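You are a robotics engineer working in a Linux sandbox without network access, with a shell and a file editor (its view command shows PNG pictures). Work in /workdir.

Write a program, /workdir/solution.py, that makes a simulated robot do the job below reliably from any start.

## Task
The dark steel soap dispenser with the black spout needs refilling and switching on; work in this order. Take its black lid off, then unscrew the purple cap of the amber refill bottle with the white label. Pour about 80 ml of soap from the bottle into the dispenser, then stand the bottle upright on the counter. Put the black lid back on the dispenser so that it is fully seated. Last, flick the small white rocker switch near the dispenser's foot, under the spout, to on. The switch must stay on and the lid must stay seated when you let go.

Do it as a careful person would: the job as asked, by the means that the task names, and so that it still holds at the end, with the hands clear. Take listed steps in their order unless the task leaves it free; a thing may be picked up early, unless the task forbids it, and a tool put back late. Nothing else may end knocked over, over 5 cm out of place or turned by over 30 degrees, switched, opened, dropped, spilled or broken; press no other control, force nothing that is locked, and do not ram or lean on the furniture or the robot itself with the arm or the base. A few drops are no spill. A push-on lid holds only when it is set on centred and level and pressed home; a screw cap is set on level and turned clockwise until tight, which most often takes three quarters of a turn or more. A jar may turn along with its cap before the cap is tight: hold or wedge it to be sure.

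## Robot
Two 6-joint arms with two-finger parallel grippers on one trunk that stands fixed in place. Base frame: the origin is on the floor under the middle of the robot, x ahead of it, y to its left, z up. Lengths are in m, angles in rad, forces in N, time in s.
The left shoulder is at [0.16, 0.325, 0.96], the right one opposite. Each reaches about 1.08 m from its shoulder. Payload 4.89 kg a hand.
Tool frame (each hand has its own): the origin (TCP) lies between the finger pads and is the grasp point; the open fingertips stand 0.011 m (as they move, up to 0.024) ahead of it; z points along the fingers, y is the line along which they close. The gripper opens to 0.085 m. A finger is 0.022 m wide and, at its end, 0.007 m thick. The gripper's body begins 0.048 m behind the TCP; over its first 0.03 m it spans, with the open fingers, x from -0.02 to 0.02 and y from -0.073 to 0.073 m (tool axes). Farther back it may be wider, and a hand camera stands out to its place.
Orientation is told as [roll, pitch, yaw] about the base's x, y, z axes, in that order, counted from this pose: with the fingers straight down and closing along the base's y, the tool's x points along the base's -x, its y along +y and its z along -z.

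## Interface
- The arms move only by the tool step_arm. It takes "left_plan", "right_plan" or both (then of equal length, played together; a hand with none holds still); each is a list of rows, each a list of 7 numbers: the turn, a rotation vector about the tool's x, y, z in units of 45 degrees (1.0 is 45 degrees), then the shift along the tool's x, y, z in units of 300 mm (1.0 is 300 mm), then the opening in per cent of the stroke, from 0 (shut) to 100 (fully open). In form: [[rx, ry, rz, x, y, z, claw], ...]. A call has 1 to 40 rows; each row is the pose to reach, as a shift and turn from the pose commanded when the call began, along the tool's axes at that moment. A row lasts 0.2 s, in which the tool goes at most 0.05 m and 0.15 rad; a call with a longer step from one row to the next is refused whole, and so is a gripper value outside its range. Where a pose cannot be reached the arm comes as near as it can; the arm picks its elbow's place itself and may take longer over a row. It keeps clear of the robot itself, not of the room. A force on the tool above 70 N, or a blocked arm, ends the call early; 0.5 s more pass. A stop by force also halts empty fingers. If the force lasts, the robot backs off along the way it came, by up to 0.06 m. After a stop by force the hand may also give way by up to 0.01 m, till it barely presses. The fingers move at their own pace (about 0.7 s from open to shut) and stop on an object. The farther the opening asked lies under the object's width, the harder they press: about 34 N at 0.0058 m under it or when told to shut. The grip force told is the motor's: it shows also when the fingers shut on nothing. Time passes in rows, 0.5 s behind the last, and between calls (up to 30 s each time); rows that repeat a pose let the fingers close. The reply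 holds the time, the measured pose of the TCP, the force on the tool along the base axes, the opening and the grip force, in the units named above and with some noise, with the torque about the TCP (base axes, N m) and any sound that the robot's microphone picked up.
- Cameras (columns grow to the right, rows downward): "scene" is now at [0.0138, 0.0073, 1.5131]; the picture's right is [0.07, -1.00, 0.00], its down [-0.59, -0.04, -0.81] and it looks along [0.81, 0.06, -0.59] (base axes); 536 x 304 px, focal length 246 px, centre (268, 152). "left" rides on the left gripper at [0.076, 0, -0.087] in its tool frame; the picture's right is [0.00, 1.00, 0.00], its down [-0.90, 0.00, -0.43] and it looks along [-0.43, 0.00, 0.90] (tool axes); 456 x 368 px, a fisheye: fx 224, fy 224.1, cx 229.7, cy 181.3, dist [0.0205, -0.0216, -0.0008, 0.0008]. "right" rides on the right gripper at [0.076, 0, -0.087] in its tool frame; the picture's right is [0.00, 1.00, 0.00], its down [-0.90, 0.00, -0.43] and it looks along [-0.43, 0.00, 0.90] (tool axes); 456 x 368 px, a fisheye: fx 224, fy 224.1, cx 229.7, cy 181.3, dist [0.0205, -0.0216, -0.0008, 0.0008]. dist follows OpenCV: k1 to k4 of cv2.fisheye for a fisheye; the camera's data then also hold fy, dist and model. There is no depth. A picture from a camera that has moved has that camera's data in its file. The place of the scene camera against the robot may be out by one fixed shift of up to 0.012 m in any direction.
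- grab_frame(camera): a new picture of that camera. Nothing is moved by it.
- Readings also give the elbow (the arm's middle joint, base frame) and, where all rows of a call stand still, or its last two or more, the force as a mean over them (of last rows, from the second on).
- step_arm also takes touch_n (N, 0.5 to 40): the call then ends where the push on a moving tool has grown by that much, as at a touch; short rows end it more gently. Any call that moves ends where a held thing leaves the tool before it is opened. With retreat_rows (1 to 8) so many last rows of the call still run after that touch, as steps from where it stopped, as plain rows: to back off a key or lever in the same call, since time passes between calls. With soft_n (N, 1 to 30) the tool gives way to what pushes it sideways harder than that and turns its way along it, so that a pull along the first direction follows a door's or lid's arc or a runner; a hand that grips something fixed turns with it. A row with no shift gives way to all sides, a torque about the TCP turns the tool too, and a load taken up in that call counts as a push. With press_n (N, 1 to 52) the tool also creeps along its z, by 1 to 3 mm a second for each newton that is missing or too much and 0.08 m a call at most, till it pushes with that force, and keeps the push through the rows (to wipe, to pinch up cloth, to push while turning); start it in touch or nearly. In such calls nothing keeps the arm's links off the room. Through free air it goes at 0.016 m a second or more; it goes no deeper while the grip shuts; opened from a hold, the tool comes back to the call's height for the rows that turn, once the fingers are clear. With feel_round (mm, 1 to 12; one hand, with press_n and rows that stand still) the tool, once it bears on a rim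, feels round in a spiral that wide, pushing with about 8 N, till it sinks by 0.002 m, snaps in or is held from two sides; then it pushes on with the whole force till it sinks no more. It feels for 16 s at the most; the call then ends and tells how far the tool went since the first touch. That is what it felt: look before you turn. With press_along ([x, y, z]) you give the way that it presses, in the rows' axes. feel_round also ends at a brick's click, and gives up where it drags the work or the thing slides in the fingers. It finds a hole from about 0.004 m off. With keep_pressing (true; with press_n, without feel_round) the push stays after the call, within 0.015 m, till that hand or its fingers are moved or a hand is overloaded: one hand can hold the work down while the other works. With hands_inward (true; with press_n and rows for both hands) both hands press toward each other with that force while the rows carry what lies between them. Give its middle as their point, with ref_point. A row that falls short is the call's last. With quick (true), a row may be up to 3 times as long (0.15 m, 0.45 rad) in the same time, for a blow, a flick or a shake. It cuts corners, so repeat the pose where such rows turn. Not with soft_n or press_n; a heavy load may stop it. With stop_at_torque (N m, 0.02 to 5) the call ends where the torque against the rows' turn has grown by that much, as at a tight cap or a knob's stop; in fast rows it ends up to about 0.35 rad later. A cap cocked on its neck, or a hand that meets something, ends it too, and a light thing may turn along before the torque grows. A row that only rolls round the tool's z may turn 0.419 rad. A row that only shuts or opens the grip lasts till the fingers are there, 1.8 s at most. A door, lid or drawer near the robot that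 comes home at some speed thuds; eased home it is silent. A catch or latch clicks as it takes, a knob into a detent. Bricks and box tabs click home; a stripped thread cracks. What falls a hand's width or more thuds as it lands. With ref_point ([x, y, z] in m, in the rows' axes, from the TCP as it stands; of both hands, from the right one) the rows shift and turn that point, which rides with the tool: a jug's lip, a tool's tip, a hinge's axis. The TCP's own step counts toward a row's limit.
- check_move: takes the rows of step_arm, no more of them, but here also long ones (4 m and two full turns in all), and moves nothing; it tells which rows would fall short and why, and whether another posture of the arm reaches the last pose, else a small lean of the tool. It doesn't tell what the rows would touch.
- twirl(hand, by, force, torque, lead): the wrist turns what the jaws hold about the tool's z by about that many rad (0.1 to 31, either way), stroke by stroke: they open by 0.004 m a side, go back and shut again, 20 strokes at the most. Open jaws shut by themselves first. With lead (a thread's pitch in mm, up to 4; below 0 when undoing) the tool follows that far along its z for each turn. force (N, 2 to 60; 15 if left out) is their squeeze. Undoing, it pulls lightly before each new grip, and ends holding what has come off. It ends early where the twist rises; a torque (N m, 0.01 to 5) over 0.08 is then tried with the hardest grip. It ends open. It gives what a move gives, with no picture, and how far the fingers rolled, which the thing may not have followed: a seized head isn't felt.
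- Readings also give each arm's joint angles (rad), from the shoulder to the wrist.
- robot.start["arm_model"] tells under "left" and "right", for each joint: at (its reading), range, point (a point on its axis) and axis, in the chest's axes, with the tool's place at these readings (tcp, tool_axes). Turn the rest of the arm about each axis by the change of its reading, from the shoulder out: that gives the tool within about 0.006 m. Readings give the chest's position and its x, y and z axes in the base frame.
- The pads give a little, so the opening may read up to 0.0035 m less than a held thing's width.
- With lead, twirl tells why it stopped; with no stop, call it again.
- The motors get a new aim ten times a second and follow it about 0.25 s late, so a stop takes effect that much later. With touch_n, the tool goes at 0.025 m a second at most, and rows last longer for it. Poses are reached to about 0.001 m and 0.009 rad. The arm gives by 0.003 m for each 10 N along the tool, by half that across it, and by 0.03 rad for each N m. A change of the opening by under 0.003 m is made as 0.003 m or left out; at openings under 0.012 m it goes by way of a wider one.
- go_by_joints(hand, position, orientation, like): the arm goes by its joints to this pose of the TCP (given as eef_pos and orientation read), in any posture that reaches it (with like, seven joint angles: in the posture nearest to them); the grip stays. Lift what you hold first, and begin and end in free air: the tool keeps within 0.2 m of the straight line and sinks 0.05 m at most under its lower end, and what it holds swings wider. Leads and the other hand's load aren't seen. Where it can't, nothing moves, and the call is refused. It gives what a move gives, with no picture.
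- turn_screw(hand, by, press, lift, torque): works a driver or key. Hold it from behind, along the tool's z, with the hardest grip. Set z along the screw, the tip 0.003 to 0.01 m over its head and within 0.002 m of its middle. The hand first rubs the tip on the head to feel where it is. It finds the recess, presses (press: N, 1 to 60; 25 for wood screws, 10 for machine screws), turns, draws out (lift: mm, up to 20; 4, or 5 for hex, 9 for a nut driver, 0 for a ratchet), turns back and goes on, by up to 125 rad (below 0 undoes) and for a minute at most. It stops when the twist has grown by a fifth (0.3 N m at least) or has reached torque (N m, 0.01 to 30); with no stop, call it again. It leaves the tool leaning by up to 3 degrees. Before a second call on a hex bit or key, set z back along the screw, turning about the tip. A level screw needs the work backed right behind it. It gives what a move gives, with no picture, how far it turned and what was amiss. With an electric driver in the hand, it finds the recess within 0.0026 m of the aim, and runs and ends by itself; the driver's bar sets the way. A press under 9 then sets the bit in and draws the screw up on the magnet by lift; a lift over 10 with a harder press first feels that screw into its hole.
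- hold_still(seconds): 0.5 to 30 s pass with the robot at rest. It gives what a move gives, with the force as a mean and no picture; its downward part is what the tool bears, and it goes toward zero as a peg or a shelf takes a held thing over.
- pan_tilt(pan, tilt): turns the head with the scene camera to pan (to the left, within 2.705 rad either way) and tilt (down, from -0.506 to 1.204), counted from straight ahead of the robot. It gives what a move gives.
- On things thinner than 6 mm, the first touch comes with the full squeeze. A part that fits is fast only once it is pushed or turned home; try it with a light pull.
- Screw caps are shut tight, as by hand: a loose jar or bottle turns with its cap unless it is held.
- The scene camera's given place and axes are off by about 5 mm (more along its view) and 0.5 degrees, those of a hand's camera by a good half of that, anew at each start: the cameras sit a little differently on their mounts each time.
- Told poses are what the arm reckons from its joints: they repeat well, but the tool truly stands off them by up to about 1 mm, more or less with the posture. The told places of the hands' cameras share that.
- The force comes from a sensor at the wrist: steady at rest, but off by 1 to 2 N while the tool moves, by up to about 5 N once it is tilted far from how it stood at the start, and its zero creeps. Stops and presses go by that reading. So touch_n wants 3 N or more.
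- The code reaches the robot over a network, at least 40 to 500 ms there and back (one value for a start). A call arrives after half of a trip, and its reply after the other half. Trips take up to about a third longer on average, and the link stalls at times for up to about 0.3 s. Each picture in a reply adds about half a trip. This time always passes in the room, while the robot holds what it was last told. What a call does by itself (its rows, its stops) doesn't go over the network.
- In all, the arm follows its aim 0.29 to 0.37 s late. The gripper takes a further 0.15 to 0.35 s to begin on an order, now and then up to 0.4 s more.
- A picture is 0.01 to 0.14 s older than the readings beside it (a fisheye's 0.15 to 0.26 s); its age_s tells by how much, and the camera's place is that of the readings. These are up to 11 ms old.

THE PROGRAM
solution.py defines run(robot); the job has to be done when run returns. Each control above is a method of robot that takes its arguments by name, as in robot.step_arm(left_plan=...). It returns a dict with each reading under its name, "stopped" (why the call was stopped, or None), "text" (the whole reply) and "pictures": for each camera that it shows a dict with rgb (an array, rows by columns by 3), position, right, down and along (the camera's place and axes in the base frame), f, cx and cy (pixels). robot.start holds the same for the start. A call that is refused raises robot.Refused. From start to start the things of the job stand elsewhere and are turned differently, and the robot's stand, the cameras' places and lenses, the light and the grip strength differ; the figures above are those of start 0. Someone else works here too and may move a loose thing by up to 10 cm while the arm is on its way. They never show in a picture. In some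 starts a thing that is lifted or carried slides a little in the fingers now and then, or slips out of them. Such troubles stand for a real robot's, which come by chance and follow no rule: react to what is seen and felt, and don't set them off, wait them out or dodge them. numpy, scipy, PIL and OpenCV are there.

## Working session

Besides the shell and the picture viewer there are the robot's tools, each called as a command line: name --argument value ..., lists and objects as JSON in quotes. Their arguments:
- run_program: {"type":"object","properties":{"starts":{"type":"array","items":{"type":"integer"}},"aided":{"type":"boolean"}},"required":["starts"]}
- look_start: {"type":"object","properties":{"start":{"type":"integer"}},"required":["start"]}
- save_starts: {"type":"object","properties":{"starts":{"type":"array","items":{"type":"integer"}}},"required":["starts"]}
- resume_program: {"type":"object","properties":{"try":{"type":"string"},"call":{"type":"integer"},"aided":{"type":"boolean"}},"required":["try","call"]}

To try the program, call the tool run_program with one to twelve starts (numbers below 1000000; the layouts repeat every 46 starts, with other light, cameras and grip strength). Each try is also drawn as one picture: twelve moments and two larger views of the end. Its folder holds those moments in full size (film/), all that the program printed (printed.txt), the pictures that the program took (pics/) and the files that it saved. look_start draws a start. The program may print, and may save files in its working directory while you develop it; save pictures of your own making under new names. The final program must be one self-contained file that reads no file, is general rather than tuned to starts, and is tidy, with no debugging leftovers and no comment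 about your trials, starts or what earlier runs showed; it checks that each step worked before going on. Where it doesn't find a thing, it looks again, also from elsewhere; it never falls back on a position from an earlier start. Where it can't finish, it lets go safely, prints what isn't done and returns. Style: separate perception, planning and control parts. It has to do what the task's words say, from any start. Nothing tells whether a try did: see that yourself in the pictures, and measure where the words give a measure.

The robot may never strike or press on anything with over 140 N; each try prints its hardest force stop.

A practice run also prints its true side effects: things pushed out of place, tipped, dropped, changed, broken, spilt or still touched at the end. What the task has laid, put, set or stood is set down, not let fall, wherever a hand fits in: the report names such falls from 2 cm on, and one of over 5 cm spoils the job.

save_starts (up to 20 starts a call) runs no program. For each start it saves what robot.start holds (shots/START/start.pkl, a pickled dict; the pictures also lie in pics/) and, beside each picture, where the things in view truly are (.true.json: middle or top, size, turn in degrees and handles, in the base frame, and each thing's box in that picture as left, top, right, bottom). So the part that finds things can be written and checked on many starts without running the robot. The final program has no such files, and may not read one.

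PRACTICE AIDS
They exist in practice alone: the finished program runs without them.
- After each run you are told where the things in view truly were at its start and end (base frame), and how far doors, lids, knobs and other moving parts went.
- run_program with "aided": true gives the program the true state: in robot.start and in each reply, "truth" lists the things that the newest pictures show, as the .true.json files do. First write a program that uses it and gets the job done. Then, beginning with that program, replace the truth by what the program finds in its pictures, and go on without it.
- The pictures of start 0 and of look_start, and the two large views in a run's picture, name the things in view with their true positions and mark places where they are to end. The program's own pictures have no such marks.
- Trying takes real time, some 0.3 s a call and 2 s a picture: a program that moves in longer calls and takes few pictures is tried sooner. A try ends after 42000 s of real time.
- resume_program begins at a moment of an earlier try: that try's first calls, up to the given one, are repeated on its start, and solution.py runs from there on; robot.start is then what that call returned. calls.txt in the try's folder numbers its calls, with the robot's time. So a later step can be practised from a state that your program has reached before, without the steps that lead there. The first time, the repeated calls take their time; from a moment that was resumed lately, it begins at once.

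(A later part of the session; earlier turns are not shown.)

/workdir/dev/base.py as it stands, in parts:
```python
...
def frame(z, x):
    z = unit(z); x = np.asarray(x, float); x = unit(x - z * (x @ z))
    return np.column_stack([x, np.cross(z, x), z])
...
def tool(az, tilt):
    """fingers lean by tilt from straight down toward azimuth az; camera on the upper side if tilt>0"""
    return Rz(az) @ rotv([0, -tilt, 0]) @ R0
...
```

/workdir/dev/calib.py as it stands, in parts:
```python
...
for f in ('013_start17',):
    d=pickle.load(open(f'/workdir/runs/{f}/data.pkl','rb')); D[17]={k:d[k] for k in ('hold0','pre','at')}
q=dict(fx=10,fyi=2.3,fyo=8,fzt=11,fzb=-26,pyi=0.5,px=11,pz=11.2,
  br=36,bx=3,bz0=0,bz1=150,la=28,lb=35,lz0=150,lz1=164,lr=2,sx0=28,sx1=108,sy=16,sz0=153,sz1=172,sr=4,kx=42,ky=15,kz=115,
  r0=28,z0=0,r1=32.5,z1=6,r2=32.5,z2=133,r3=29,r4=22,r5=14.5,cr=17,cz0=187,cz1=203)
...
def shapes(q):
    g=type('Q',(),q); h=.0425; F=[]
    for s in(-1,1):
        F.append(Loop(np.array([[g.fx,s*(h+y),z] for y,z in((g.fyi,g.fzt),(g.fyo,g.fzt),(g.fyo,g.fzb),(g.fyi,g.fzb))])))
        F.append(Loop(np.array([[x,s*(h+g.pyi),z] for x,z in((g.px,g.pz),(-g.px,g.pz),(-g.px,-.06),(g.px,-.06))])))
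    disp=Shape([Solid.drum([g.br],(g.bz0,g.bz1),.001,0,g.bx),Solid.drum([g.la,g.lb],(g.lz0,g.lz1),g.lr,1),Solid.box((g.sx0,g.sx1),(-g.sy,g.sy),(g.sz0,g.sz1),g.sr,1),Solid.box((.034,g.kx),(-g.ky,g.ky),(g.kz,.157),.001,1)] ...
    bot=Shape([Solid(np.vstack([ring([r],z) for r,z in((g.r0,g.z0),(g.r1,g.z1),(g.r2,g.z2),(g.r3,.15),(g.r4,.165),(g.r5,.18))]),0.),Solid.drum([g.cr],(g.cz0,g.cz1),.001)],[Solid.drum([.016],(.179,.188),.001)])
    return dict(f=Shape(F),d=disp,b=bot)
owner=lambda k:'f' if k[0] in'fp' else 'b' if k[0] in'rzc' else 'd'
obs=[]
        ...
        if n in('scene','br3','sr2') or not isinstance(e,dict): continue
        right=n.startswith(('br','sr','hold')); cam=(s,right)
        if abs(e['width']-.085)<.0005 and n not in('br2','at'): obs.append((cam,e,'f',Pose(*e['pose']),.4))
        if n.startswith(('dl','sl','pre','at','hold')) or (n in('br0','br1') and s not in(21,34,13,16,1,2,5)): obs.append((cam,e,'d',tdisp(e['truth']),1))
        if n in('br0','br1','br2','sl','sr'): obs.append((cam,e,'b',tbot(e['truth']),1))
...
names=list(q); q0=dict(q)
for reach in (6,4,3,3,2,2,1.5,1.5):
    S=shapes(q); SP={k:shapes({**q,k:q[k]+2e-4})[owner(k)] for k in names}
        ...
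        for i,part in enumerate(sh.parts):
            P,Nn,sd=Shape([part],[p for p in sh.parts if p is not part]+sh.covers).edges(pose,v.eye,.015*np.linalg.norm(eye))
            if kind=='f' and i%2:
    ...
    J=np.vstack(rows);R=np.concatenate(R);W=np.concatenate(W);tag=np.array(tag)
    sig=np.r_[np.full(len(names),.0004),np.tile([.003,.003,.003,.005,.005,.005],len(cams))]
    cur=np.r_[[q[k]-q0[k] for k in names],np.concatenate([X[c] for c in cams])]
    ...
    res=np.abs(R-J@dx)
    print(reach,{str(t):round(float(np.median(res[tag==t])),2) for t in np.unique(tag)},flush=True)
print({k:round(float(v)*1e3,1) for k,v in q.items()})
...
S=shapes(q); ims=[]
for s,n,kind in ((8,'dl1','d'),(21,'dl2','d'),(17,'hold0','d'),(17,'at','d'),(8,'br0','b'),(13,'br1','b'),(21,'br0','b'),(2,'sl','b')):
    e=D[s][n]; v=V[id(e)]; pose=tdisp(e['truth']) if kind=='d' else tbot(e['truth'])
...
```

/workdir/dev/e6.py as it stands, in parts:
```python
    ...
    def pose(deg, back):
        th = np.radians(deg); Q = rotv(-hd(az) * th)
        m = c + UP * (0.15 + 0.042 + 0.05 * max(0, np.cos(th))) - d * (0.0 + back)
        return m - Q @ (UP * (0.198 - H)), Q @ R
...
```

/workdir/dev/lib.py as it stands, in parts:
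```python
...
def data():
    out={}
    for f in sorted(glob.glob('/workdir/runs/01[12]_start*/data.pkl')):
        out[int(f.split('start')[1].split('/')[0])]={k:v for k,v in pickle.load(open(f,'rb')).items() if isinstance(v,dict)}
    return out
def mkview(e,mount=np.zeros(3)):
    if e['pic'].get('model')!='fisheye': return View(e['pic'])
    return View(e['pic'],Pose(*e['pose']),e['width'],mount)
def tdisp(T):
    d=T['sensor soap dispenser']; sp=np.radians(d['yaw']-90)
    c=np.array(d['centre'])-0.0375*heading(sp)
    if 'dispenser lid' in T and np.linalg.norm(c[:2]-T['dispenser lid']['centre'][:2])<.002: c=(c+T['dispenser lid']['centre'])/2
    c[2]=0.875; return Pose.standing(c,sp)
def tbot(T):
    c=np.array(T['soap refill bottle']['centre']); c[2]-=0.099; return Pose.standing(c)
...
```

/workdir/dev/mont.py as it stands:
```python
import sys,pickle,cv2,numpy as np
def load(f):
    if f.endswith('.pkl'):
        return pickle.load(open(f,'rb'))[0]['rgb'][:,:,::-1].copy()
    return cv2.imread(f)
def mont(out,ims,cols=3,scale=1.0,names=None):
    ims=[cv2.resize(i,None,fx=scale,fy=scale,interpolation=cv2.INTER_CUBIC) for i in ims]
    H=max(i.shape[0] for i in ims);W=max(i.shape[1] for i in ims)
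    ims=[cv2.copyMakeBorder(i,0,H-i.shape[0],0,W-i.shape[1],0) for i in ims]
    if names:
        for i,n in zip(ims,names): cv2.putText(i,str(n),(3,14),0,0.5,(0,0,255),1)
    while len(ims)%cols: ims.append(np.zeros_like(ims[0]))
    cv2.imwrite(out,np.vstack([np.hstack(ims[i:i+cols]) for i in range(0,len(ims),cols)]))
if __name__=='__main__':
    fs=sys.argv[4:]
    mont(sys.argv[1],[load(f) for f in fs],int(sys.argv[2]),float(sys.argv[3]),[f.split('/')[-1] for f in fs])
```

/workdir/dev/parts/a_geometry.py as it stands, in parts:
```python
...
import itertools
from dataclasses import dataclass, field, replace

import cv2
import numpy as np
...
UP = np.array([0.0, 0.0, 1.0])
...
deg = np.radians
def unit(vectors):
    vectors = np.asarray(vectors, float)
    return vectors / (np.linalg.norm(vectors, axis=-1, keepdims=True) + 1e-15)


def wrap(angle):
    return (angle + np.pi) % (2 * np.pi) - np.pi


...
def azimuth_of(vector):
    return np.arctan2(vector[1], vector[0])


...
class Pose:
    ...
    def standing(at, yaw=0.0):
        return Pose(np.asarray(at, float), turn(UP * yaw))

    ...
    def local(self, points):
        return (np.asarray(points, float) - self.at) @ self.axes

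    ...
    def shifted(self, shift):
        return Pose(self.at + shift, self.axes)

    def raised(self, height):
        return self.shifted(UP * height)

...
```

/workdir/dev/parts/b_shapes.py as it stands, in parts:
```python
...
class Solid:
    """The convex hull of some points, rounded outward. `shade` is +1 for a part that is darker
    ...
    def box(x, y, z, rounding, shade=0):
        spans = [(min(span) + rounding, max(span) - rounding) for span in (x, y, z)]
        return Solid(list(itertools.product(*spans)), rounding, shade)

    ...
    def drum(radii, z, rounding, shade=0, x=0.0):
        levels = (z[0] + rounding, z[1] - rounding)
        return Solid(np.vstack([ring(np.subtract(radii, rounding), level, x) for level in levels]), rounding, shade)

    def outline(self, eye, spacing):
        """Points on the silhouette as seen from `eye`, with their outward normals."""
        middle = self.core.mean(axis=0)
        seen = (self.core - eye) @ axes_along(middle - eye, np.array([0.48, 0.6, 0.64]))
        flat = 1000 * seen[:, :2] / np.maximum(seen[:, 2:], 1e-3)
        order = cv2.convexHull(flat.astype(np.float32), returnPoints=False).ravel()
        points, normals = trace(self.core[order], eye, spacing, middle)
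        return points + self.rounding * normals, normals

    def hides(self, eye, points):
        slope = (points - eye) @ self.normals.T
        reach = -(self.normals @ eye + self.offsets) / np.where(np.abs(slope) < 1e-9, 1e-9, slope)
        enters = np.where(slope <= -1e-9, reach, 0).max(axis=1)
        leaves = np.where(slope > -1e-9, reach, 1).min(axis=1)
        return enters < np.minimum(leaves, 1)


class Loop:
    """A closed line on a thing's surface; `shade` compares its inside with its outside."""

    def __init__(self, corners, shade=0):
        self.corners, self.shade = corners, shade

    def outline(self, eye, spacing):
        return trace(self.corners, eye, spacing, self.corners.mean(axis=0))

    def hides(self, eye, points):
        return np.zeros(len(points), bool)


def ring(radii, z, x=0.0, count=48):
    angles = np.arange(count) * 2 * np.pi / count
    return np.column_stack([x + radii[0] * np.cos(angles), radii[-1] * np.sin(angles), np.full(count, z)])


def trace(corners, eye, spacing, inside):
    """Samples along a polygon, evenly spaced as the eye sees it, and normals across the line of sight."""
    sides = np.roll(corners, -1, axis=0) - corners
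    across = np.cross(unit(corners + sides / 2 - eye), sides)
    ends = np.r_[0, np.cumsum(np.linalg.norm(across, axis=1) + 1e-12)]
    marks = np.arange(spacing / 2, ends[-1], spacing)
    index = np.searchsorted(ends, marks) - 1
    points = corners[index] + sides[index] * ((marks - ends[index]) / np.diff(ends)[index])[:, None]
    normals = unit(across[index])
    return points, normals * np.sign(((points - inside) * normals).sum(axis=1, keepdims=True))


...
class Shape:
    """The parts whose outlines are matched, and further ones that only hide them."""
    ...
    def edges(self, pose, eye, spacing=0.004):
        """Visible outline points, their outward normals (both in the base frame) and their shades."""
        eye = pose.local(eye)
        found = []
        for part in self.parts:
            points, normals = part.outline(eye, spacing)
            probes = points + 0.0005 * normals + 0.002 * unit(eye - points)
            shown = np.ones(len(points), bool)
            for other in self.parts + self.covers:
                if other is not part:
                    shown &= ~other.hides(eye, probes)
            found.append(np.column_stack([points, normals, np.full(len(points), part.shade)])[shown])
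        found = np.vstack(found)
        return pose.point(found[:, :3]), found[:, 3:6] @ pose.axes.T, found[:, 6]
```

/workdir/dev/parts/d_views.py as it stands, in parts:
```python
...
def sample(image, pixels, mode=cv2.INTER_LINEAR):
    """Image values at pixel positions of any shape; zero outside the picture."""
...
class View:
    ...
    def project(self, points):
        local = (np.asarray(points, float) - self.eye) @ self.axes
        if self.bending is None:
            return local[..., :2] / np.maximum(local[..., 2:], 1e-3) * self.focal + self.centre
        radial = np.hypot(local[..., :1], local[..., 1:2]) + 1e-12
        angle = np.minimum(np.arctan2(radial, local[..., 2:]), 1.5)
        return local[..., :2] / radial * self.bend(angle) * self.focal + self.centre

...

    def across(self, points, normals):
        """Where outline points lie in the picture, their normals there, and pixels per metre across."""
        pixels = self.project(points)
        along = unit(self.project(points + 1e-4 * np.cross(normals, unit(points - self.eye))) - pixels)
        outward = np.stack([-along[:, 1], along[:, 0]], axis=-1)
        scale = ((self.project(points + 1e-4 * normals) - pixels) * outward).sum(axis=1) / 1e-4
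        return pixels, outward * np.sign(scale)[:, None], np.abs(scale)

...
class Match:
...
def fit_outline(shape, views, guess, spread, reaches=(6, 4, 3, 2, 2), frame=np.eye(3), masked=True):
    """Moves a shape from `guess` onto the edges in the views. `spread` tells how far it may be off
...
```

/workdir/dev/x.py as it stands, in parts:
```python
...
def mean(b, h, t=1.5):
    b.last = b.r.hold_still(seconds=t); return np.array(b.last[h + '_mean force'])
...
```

View /workdir/v/a.png

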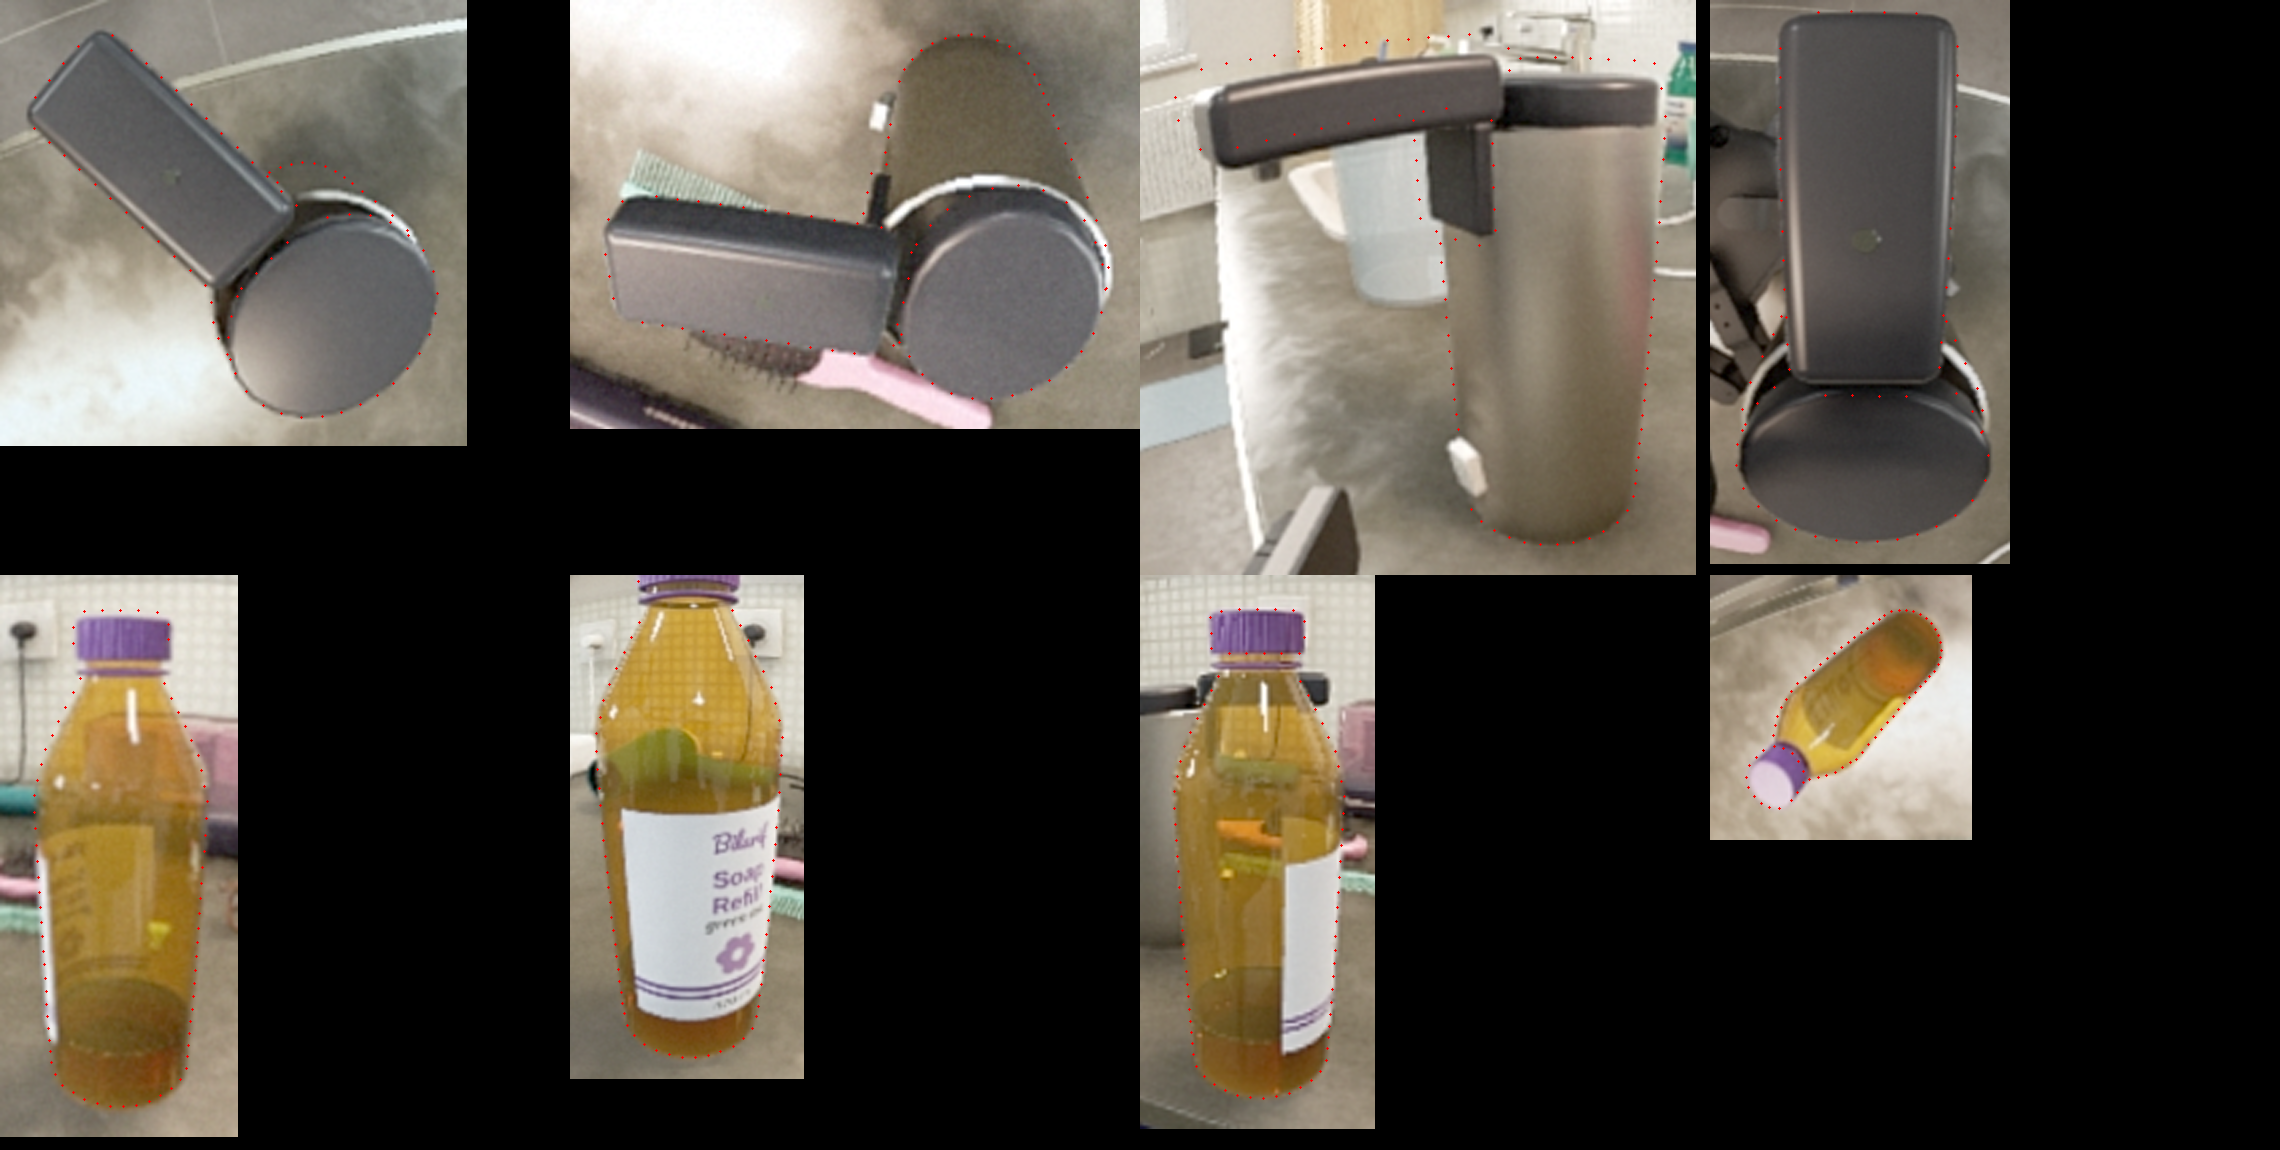

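```bash
cd /workdir/dev; python3 - <<'E'
s=open('parts/b_shapes.py').read()
s=s.replace('''                if other is not part:
                    shown &= ~other.hides(eye, probes)
''','''                if other is not part:
                    both_dark = part.shade > 0 and other.shade > 0 and isinstance(part, Solid)
                    shown &= ~other.hides(eye, eye + (probes - eye) * (10 if both_dark else 1))
''').replace('''"""Visible outline points, their outward normals (both in the base frame) and their shades."""''','''"""Visible outline points, their outward normals (both in the base frame) and their shades.
        A dark part shows no edge in front of another dark one."""''')
open('parts/b_shapes.py','w').write(s)
s=open('calib.py').read()
s=s.replace("('hold0','pre','at')","('pre','at','up','sw0','sw1')").replace("sx0=28,","sx0=31,ri=33,ro=35.8,rz=150,").replace("kx=42,ky=15,kz=115","kx=41,ky=15,kz=118").replace("'r':","'r':")
s=s.replace("owner=lambda k:'f'","owner=lambda k:'d' if k in('ri','ro','rz') else 'f'")
s=s.replace("(g.kz,.157),.001,1)],[","(g.kz,.157),.001,1),Loop(ring([g.ri],g.rz,g.bx),1),Loop(ring([g.ro],g.rz,g.bx),-1)],[Solid.drum([.0325],(.148,.1495),0.,1,.003),")
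s=s.replace("right=n.startswith(('br','sr','hold'))","right=n.startswith(('br','sr','hold','sw'))").replace("'pre','at','hold'))","'pre','at','hold','sw'))").replace("(17,'hold0','d')","(17,'sw0','d')").replace("np.full(len(names),.0004)","np.full(len(names),.001)").replace("(6,4,3,3,2,2,1.5,1.5)","(6,4,4,3,3,2,2,2,1.5,1.5)")
s=s.replace("P,Nn,sd=Shape([part],[p for p in sh.parts if p is not part]+sh.covers)","P,Nn,sd=Shape([part],[p for p in sh.parts if p is not part]+sh.covers)")
s=s.replace("    print(reach,","    if reach<2: print(reach,")
open('calib.py','w').write(s)
E
time python3 calib.py
```

```text
1.5 {'b0': 0.43, 'b1': 0.37, 'd0': 0.37, 'd1': 0.4, 'd2': 0.38, 'd3': 0.43, 'd4': 0.36, 'd5': 0.46, 'f0': 0.24, 'f1': 0.25, 'f2': 0.29, 'f3': 0.3}
1.5 {'b0': 0.43, 'b1': 0.39, 'd0': 0.38, 'd1': 0.41, 'd2': 0.39, 'd3': 0.41, 'd4': 0.37, 'd5': 0.45, 'f0': 0.23, 'f1': 0.25, 'f2': 0.29, 'f3': 0.3}
{'fx': 9.7, 'fyi': 2.6, 'fyo': 8.0, 'fzt': 10.1, 'fzb': -24.9, 'pyi': 0.4, 'px': 10.9, 'pz': 11.4, 'br': 35.3, 'bx': 3.1, 'bz0': -0.7, 'bz1': 149.2, 'la': 27.8, 'lb': 34.6, 'lz0': 150.3, 'lz1': 163.5, 'lr': 2.2, 'sx0': 31.2, 'ri': 33.9, 'ro': 36.3, 'rz': 151.0, 'sx1': 107.4, 'sy': 16.6, 'sz0': 152.6, 'sz1': 171.5, 'sr': 4.2, 'kx': 40.7, 'ky': 14.3, 'kz': 118.1, 'r0': 28.7, 'z0': -0.1, 'r1': 32.9, 'z1': 5.2, 'r2': 33.2, 'z2': 133.3, 'r3': 28.7, 'r4': 20.9, 'r5': 13.2, 'cr': 16.9, 'cz0': 186.1, 'cz1': 201.4}
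[ 0.027  -0.047  -0.0252  0.0573  0.0178  0.0111] [1.9945 1.763  2.4621 2.6785 2.8069 2.683 ]
real	0m34.938s
user	0m36.382s
sys	0m1.620s
```

View /workdir/v/a.png

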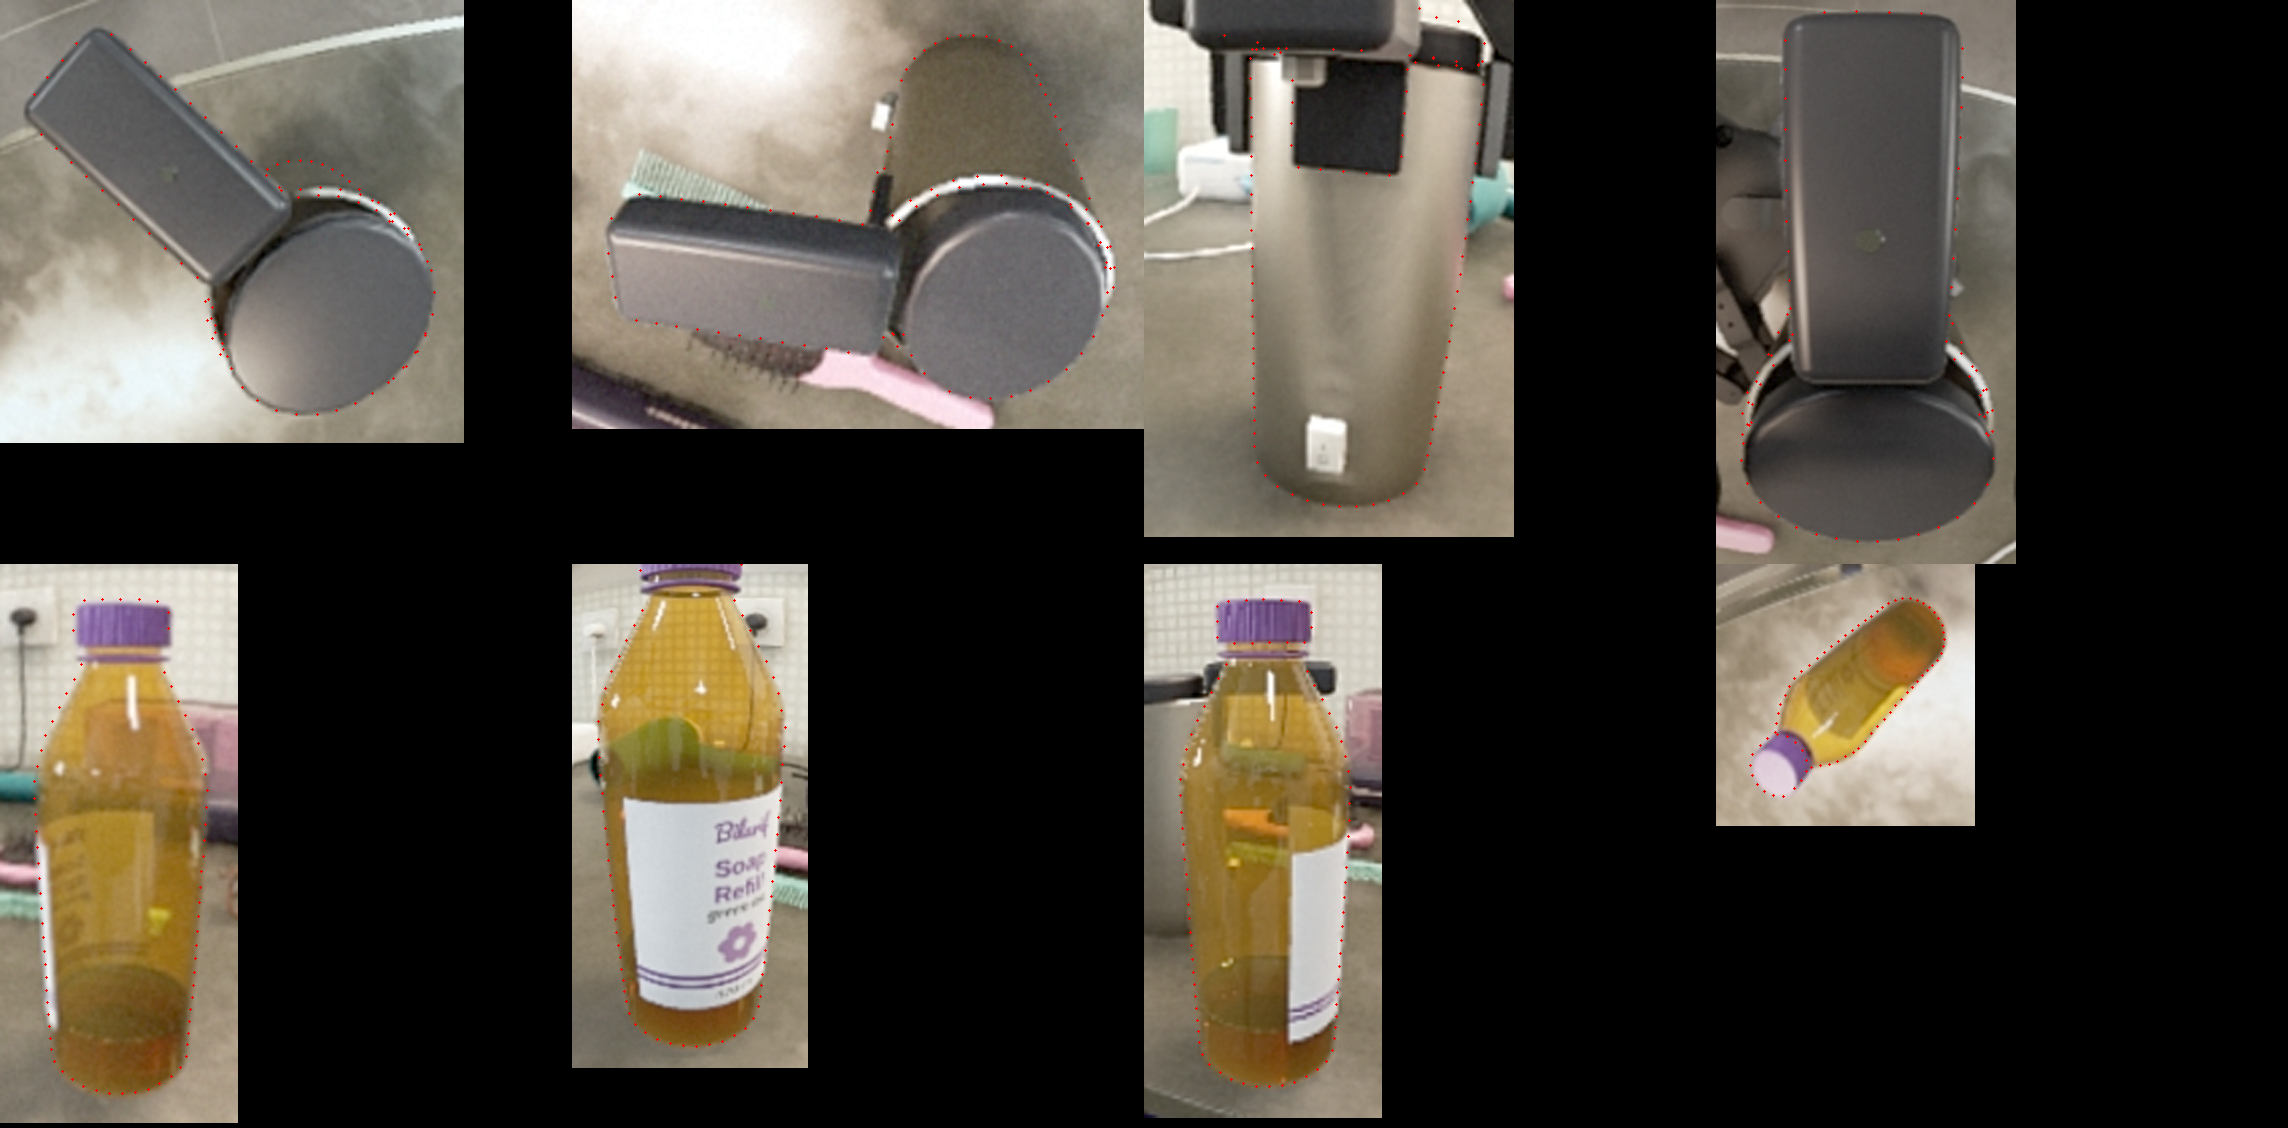

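```bash
cd /workdir/dev; python3 - <<'E'
s=open('parts/b_shapes.py').read()
s=s.replace('''class Loop:
    """A closed line on a thing's surface; `shade` compares its inside with its outside."""

    def __init__(self, corners, shade=0):
        self.corners, self.shade = corners, shade
''','''class Crease:
    """A line on a thing's surface; `shade` compares its inner side with its outer one."""

    def __init__(self, corners, shade=0, closed=True):
        self.corners, self.shade = np.vstack([corners, corners[:1]]) if closed else np.array(corners), shade
''').replace("trace(self.core[order], eye","trace(self.core[np.r_[order, order[0]]], eye").replace('''    sides = np.roll(corners, -1, axis=0) - corners
    across = np.cross(unit(corners + sides / 2 - eye), sides)''','''    sides = np.diff(corners, axis=0)
    across = np.cross(unit(corners[:-1] + sides / 2 - eye), sides)''').replace("Samples along a polygon","Samples along a line")
open('parts/b_shapes.py','w').write(s)
E
cat > parts/c_things.py <<'E'

# The dispenser's frame lies on the counter under the middle of its lid, with x along the spout.
BODY_X, BODY_RADIUS, RIM_HEIGHT = 0.003, 0.036, 0.150
LID_RADII, LID_HEIGHT = (0.028, 0.035), 0.014
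SPOUT_END, SPOUT_TOP = 0.108, 0.172
SWITCH_X, SWITCH_Z = 0.045, 0.030
# The bottle's frame lies in the middle of its foot; its profile is given as (radius, height).
BOTTLE_PROFILE = ((0.0287, 0.0), (0.033, 0.005), (0.033, 0.133), (0.0287, 0.150), (0.021, 0.165), (0.0132, 0.180))
BOTTLE_RADIUS, MOUTH_HEIGHT = 0.033, 0.198
CAP_RADIUS, CAP_BOTTOM, CAP_TOP = 0.017, 0.186, 0.2015


def lid_solid(bottom):
    return Solid.drum(np.subtract(LID_RADII, 0.0003), (bottom + 0.0002, bottom + LID_HEIGHT - 0.0004), 0.002, shade=1)


SPOUT = Solid.box((0.031, 0.1074), (-0.0166, 0.0166), (0.1526, 0.1715), 0.004, shade=1)
SWITCH = Solid.box((0.037, SWITCH_X), (-0.007, 0.007), (SWITCH_Z - 0.010, SWITCH_Z + 0.010), 0.001, shade=-1)
OPEN_DISPENSER = Shape(
    parts=[Solid.drum([0.0354], (0, 0.1495), 0.001, x=BODY_X), SPOUT, SWITCH,
           Solid.box((0.034, 0.041), (-0.0143, 0.0143), (0.118, 0.157), 0.001, shade=1),
           Crease(ring([0.0338], 0.1508, BODY_X), shade=1), Crease(ring([0.0363], 0.1508, BODY_X), shade=-1)],
    covers=[Solid.drum([0.0325], (0.148, 0.1494), 0.0, shade=1, x=BODY_X)])
CLOSED_DISPENSER = Shape(OPEN_DISPENSER.parts + [lid_solid(RIM_HEIGHT)], OPEN_DISPENSER.covers)
COLUMN = Shape([Solid.drum([0.035], (0, 0.158), 0.002)])
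LID = Shape([lid_solid(0.0)])

BOTTLE_BODY = Solid(np.vstack([ring([radius], z) for radius, z in BOTTLE_PROFILE]), 0.0)
COLLAR = Solid.drum([0.016], (0.179, 0.187), 0.001)
CAPPED_BOTTLE = Shape([BOTTLE_BODY, Solid.drum([CAP_RADIUS], (CAP_BOTTOM, CAP_TOP), 0.001)], [COLLAR])
OPEN_BOTTLE = Shape([BOTTLE_BODY], [COLLAR])
CAP = Shape([Solid.drum([CAP_RADIUS], (0, CAP_TOP - CAP_BOTTOM), 0.001)])

WIDE_OPEN = 0.085
OPEN_FINGERS = Shape([crease for side in (-1, 1) for crease in (
    Crease([(0.0097, side * y, z) for y, z in ((0.0451, 0.0101), (0.0505, 0.0101), (0.0505, -0.0249), (0.0451, -0.0249))]),
    Crease([(x, side * 0.0429, z) for x, z in ((0.007, 0.0114), (-0.0109, 0.0114), (-0.0109, -0.02))], closed=False))])


def finger_reach(width):
    """How far the fingertips stand ahead of the TCP at an opening."""
    return 0.024 - 0.057 * (1 - np.sqrt(1 - np.clip((width / 2 - 0.005) / 0.057, -1, 1) ** 2))


def hand_solids(width):
    """Generous solids round the pads, the links and the palm, in the tool's frame."""
    tip, half = finger_reach(width), width / 2
    solids = [Solid.box((-0.03, 0.034), (-0.04, 0.04), (-0.10, -0.06), 0.002)]
    for side in (-1, 1):
        solids.append(Solid.box((-0.012, 0.012), (side * half, side * (half + 0.010)), (tip - 0.04, tip + 0.001), 0.001))
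        links = [(half - 0.001, tip - 0.038), (half + 0.012, tip - 0.028), (half + 0.028, tip - 0.046),
                 (0.068, -0.08), (0.003, -0.08)]
        solids.append(Solid([(x, side * y, z) for x in (-0.018, 0.018) for y, z in links], 0.002))
    return solids

E
python3 - <<'E'
s=open('/workdir/dev/parts/d_views.py').read()
s=s.replace('''    def across(self, points, normals):''','''    @cached_property
    def edge_maps(self):
        """For eight directions, how much more edge runs across it near each pixel than round about."""
        smooth = cv2.GaussianBlur(self.colour, (0, 0), 0.7)
        slope_x, slope_y = (cv2.Sobel(smooth, cv2.CV_32F, *order) / 8 for order in ((1, 0), (0, 1)))
        slopes = [np.linalg.norm(slope_x * np.cos(angle) + slope_y * np.sin(angle), axis=2) / self.light
                  for angle in np.arange(8) * np.pi / 8]
        maps = []
        for index, slope in enumerate(slopes):
            clean = np.maximum(slope - 0.7 * slopes[index - 4], 0).astype(np.float32)
            edge = clean / (clean + 0.03)
            maps.append((cv2.GaussianBlur(edge, (0, 0), 1.0) - 0.7 * cv2.GaussianBlur(edge, (0, 0), 6)) * self.usable)
        return np.array(maps)

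    def tint(self, plus, minus):
        """How far one colour channel exceeds another, against the brightness."""
        return (self.colour[..., plus] - self.colour[..., minus]) / (self.colour.sum(axis=2) + 40) * self.usable

    def across(self, points, normals):''')
open('/workdir/dev/parts/d_views.py','w').write(s)
s=open('/workdir/dev/parts/a_geometry.py').read()
s=s.replace("from dataclasses import dataclass, field, replace\n","from dataclasses import dataclass, field, replace\nfrom functools import cached_property\n")
open('/workdir/dev/parts/a_geometry.py','w').write(s)
E
cat > parts/e_finding.py <<'E'

# ======================================================================================
# Perception: finding the things
# ======================================================================================

RED, GREEN, BLUE = 0, 1, 2
FIXED = 1e-5


def grid_round(middle, reach, step):
    """Places on a level square grid; `reach` is one half-width or one for each of x and y."""
    xs, ys = (np.arange(-round(half / step), round(half / step) + 1) * step for half in np.broadcast_to(reach, 2))
    return np.array([(x, y, 0.0) for x in xs for y in ys]) + middle


def measure_mount(view):
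    """Offset of a hand camera from its told place, from how it sees its own open fingers."""
    points, normals, shades = OPEN_FINGERS.edges(view.tool, view.eye, 0.002)
    _, outward, _ = view.across(points, normals)
    shifts = np.array(list(itertools.product(np.arange(-0.008, 0.0081, 0.001), repeat=3)))
    pixels = view.project(points + (shifts @ view.tool.axes.T)[:, None])
    step = np.linalg.norm(sample(view.colour, pixels + outward) - sample(view.colour, pixels - outward), axis=-1)
    step /= sample(view.light, pixels) + 1
    best = shifts[np.argmax((step / (step + 0.3)).mean(axis=1) - 500 * (shifts ** 2).sum(axis=1))]
    match = fit_outline(OPEN_FINGERS, [view], view.tool @ Pose(best), [0.002] * 3 + [FIXED] * 3, (3, 2, 1.5), masked=False)
    return -view.tool.local(match.pose.at)


def outline_scores(shape, views, pose, shifts):
    """How well the shape's outline meets edges when it stands at `pose` plus each small shift."""
    total = np.zeros(len(shifts))
    for view in views:
        points, normals, _ = shape.edges(pose, view.eye, 0.008)
        _, outward, _ = view.across(points, normals)
        direction = np.round(np.arctan2(outward[:, 1], outward[:, 0]) * 8 / np.pi).astype(int) % 8
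        limit = np.array(view.usable.shape[::-1]) - 1
        pixels = np.clip(np.round(view.project(points + shifts[:, None])).astype(int), 0, limit)
        total += view.edge_maps[direction, pixels[..., 1], pixels[..., 0]].sum(axis=1) / max(len(points), 1)
    return total / len(views)


def peaks(places, scores, count, apart):
    """The best places, no two of them closer than `apart`."""
    scores, chosen = scores.copy(), []
    while len(chosen) < count and np.isfinite(scores.max()):
        chosen.append(places[np.argmax(scores)])
        scores[np.linalg.norm(places - chosen[-1], axis=1) < apart] = -np.inf
    return chosen


def scan_outline(shape, views, middle, reach, step, yaw=0.0):
    """Outline scores over a region, tile by tile."""
    shifts = grid_round(np.zeros(3), 5 * step, step)
    tiles = grid_round(middle, reach, 11 * step)
    scores = [outline_scores(shape, views, Pose.standing(tile, yaw), shifts) for tile in tiles]
    return (tiles[:, None] + shifts).reshape(-1, 3), np.concatenate(scores)


def colourfulness(views, places, height):
    """Mean colour saturation seen at a height above each place."""
    maps = [cv2.blur(np.ptp(view.colour, axis=2) / (view.colour.sum(axis=2) + 40), (3, 3)) for view in views]
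    return np.mean([sample(image, view.project(places + UP * height)) for image, view in zip(maps, views)], axis=0)


def standing_spread(shift, height, yaw):
    return [shift, shift, height, FIXED, FIXED, yaw]


def search_dispenser(shape, views, middle, reach):
    """Looks for a colourless column on the counter, then for the spout round it."""
    step = min(0.006, 0.015 * min(np.linalg.norm(view.eye - middle) for view in views))
    places, scores = scan_outline(COLUMN, views, middle, reach, step)
    scores -= np.maximum(sum(colourfulness(views, places, height) for height in (0.04, 0.1, 0.14)) / 3 - 0.12, 0)
    shifts = grid_round(np.zeros(3), 0.009, 0.003)
    guesses = []
    for place in peaks(places, scores, 5, 0.025):
        poses = [Pose.standing(place, yaw) for yaw in deg(np.arange(0, 360, 8))]
        table = np.array([outline_scores(shape, views, pose, shifts) for pose in poses])
        which, shift = np.unravel_index(table.argmax(), table.shape)
        guesses.append(poses[which].shifted(shifts[shift]))
    matches = [fit_outline(shape, views, guess, standing_spread(0.01, 0.002, 0.2), (4, 3, 2, 2)) for guess in guesses]
    return max(matches, key=lambda match: match.score)


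def bottle_scores(views, places, capped):
    """How much each place looks like an amber column with a purple top."""
    total = np.zeros(len(places))
    for view in views:
        amber = cv2.blur(np.clip((np.minimum(view.tint(RED, BLUE), 1.6 * view.tint(GREEN, BLUE)) - 0.12) / 0.15, 0, 1), (3, 3))
        aside = unit(np.cross(places - view.eye, UP))

        def seen(image, offset, height):
            return sample(image, view.project(places + aside * offset + UP * height))

        inside = [(0, 0.012), (0, 0.168), (-0.022, 0.14), (0.022, 0.14), (-0.024, 0.07), (0.024, 0.07), (0, 0.125)]
        total += np.mean([seen(amber, *spot) for spot in inside], axis=0)
        total -= np.mean([seen(amber, offset, 0.14) for offset in (-0.045, 0.045)], axis=0) / 2
        if capped:
            total += seen(purple_map(view), 0, 0.193) / 2
    return total / len(views)


def purple_map(view):
    return cv2.blur(np.clip((np.minimum(view.tint(BLUE, GREEN), 2 * view.tint(RED, GREEN)) - 0.03) / 0.08, 0, 1), (3, 3))


def search_bottle(shape, views, middle, reach, height_reach=0.0):
    """Looks for the bottle by its colours, also for the level it stands on if `height_reach` allows."""
    for spread, step, rise in ((reach, 0.012, height_reach), (0.018, 0.003, min(height_reach, 0.012))):
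        places = np.vstack([grid_round(middle + UP * z, spread, step) for z in np.arange(-rise, rise + 1e-6, step)])
        scores = bottle_scores(views, places, shape is CAPPED_BOTTLE)
        middle = places[scores > scores.max() - 0.01].mean(axis=0) if step < 0.01 else places[scores.argmax()]
    if scores.max() < 0.35:
        return Match(Pose(middle), 0.0, 0.0)
    return fit_outline(shape, views, Pose(middle), standing_spread(0.01, 0.01 if height_reach else 0.001, FIXED), (9, 6, 4, 3, 2, 2))

E
cat > /tmp/t.py <<'E'
exec(open('/workdir/dev/lib.py').read())
D=data(); q,X=pickle.load(open('/workdir/dev/calib.pkl','rb')); E=[]
f=lambda a:np.round(np.array(a)*1e3,1)
for s,d in D.items():
    t0=time.time()
    mL=measure_mount(mkview(d['sl'])); mR=measure_mount(mkview(d['sr']))
    V=[mkview(d['scene']),mkview(d['sl'],mL),mkview(d['sr'],mR)]
    b=search_bottle(CAPPED_BOTTLE,V,np.array([.8,0,.88]),(.33,.65),.12); t1=time.time()
    m=search_dispenser(CLOSED_DISPENSER,V,np.array([.8,0,b.pose.at[2]]),(.3,.6)); t2=time.time()
    T=tdisp(d['dl1']['truth']); B=tbot(d['br0']['truth'])
    c=fit_outline(CLOSED_DISPENSER,[mkview(d[k],mL) for k in('dl0','dl1','dl2') if k in d],m.pose,standing_spread(.01,.005,.2),(9,6,4,3,2,2))
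    c1=fit_outline(CLOSED_DISPENSER,[mkview(d['dl1'],mL)],m.pose.raised(.875-m.pose.at[2]),standing_spread(.01,.0005,.2),(9,6,4,3,2,2))
    b1=fit_outline(CAPPED_BOTTLE,[mkview(d['br1'],mR)],b.pose.raised(.875-b.pose.at[2]),standing_spread(.01,.001,FIXED),(9,6,4,3,2,2))
    print(s,'mt',f(mL-X[s,False][:3]),f(mR-X[s,True][:3]),'B',f(b.pose.at-B.at),round(b.score,2),f(b1.pose.at-B.at)[:2],round(b1.score,2),'D',f(m.pose.at-T.at)[:2],round(np.degrees(wrap(m.pose.yaw-T.yaw))),round(m.score,2),'C',f(c.pose.at-T.at),round(np.degrees(wrap(c.pose.yaw-T.yaw)),1),round(c.score,2),f(c1.pose.at-T.at)[:2],round(c1.score,2),'t',round(t1-t0),round(t2-t1),flush=True)
E
time python3 /tmp/t.py | sed 's/  */ /g'
```

```text
0 mt [-0.3 0.7 -0.1] [-0.2 -0.8 0.3] B [-2.3 -1.4 2.5] 0.67 [ 0.1 -0. ] 0.78 D [-0.1 -2.5] 0 0.59 C [ 0.2 0.2 -1. ] -0.0 0.63 [-0.2 -0.1] 0.59 t 1 3
25 mt [ 0.1 -0.2 0. ] [0.2 0.3 0.5] B [ 2.5 1.6 -1.6] 0.64 [-0.2 0.6] 0.69 D [-0.3 1.5] 0 0.54 C [ 0.3 -0.3 -0.7] 0.1 0.66 [-0. -0.4] 0.67 t 1 3
8 mt [ 0.3 -0.2 -0.2] [-0.5 -0.1 -0.3] B [ 1.9 0.1 -1.2] 0.61 [-1.8 -1.3] 0.69 D [ 0.9 -0.7] 0 0.58 C [-0. -0.7 0.6] -0.1 0.66 [ 0.3 -1. ] 0.69 t 1 3
1 mt [-0. -0.7 -0.1] [-0.5 -0.3 -0.1] B [ 4.1 0.7 -1.1] 0.66 [ 1.1 -0.6] 0.59 D [4.7 0.3] 0 0.56 C [ 0.3 -0.1 -0.2] 0.5 0.66 [0.4 0.1] 0.68 t 1 3
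13 mt [ 0.1 -0.1 -0.2] [-0.3 0.3 -0.5] B [1.2 0.1 0.3] 0.65 [0. 0.] 0.73 D [0. 0.5] 0 0.59 C [-0.1 -0.1 0. ] 0.2 0.62 [-0.1 -0.2] 0.63 t 1 3
16 mt [ 0.2 -0.6 -0.1] [ 0.1 0.2 -2.1] B [ 1.4 0.1 -1.5] 0.64 [-0.2 -2.1] 0.7 D [0.6 0.5] 0 0.64 C [-0. -0.4 -0.7] 0.3 0.62 [-0.2 -0.3] 0.65 t 1 3
2 mt [ 0.2 -0.3 0.5] [ 0. 0.2 -0.4] B [0.9 1.8 0.8] 0.67 [-0.7 -0.5] 0.6 D [-0.7 0.6] 1 0.62 C [ 0. -0.4 -0.5] 0.2 0.66 [-0.1 -0.4] 0.67 t 1 3
21 mt [ 0.2 -0.1 -0.3] [-0.3 -0.1 -0.5] B [ 1.5 -0.1 -1. ] 0.72 [ 0.5 -0.1] 0.66 D [0.4 0.4] 0 0.61 C [-0. 0.1 -0.1] 0.0 0.67 [-0.1 -0.1] 0.67 t 1 3
27 mt [ 0.3 -0.4 -0. ] [-0.2 -0.1 -0.1] B [ 3.1 2.1 -3.3] 0.56 [-0. 0.3] 0.77 D [1.4 0.2] 0 0.61 C [0.4 0.2 1. ] 0.4 0.61 [0.3 0.1] 0.59 t 0 3
31 mt [ 0.3 -0.4 -0.3] [ 0.2 -0.3 -0.2] B [ 2.9 -0.6 -3.3] 0.7 [-1.8 -0.6] 0.71 D [5. 0.6] -1 0.66 C [ 1.6 0.9 -0.2] -0.4 0.7 [1.8 0.8] 0.74 t 0 2
34 mt [ 0. 0.6 -0.3] [-0.4 0.5 -0.4] B [ 0.3 -1.1 -1.7] 0.62 [-0.5 -0.7] 0.67 D [ 0.3 -1. ] -1 0.53 C [-0.3 -0. -0. ] -0.6 0.71 [-0.4 0.2] 0.77 t 0 3
4 mt [-0.3 0.5 0.1] [-0.2 0. 1.1] B [ 0.6 1.5 -0.4] 0.61 [-0.9 0.8] 0.65 D [-2.1 -2.2] -2 0.62 C [-0.7 -0.9 -1.1] -0.7 0.72 [-1. -0.8] 0.75 t 1 3
5 mt [-0. -0.5 0. ] [ 0.3 0.1 -0.2] B [ 3.9 -2.5 -1.6] 0.55 [-1.2 -0.3] 0.75 D [0.8 0.7] 1 0.62 C [-0. 0.5 0.4] 0.7 0.65 [0.2 0.1] 0.71 t 0 2
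7 mt [-0.3 0.3 -0.2] [-0.3 1.4 -0.4] B [-1.5 1.4 -0.7] 0.62 [-0.6 -0.6] 0.68 D [-1.3 0.1] -1 0.61 C [-0.6 0. 0.1] -0.8 0.67 [-0.7 0.2] 0.77 t 1 3
9 mt [-0.2 0.4 -0.3] [-0.3 -0.1 0.1] B [ 2.6 0.5 -1.8] 0.61 [ 0.2 -0.3] 0.68 D [ 0.1 -1.5] -1 0.66 C [-0.7 -0.3 -0.5] -0.2 0.68 [-0.9 -0.4] 0.7 t 0 3
real	0m51.221s
user	0m54.902s
sys	0m0.560s
```

```bash
cd /workdir/dev; cat > /tmp/t.py <<'E'
exec(open('/workdir/dev/lib.py').read())
D=data(); q,X=pickle.load(open('/workdir/dev/calib.pkl','rb')); ims=[]; names=[]
H=np.arange(.060,.005,-.00025); A=deg(np.linspace(-75,75,60))
for s,d in D.items():
    row=[]
    for k in ('br0','br1'):
        v=mkview(d[k],X[s,True][:3]); B=tbot(d['br0']['truth'])
        B=fit_outline(CAPPED_BOTTLE,[v],B,standing_spread(.01,.001,FIXED),(4,3,2,2)).pose
        az=azimuth_of(B.at-v.eye)
        for side in (0,np.pi):
            a=az+side+(A if side else -A)
            P=B.at+np.stack(np.broadcast_arrays(.0315*np.cos(a)[None],.0315*np.sin(a)[None],H[:,None]),-1)
            im=sample(v.rgb,v.project(P),cv2.INTER_CUBIC)[:,:,::-1]; im=np.clip(im*1.8,0,255).astype(np.uint8)
            for z in(.02,.03,.04): im[int((.06-z)/.00025),:4]=(255,255,0)
            row.append(np.pad(im,((0,0),(0,2),(0,0))))
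    ims.append(np.hstack(row)); names.append(s)
mont('/workdir/v/a.png',ims,5,1.4,names)
E
python3 /tmp/t.py
```

```text
(no output)
```

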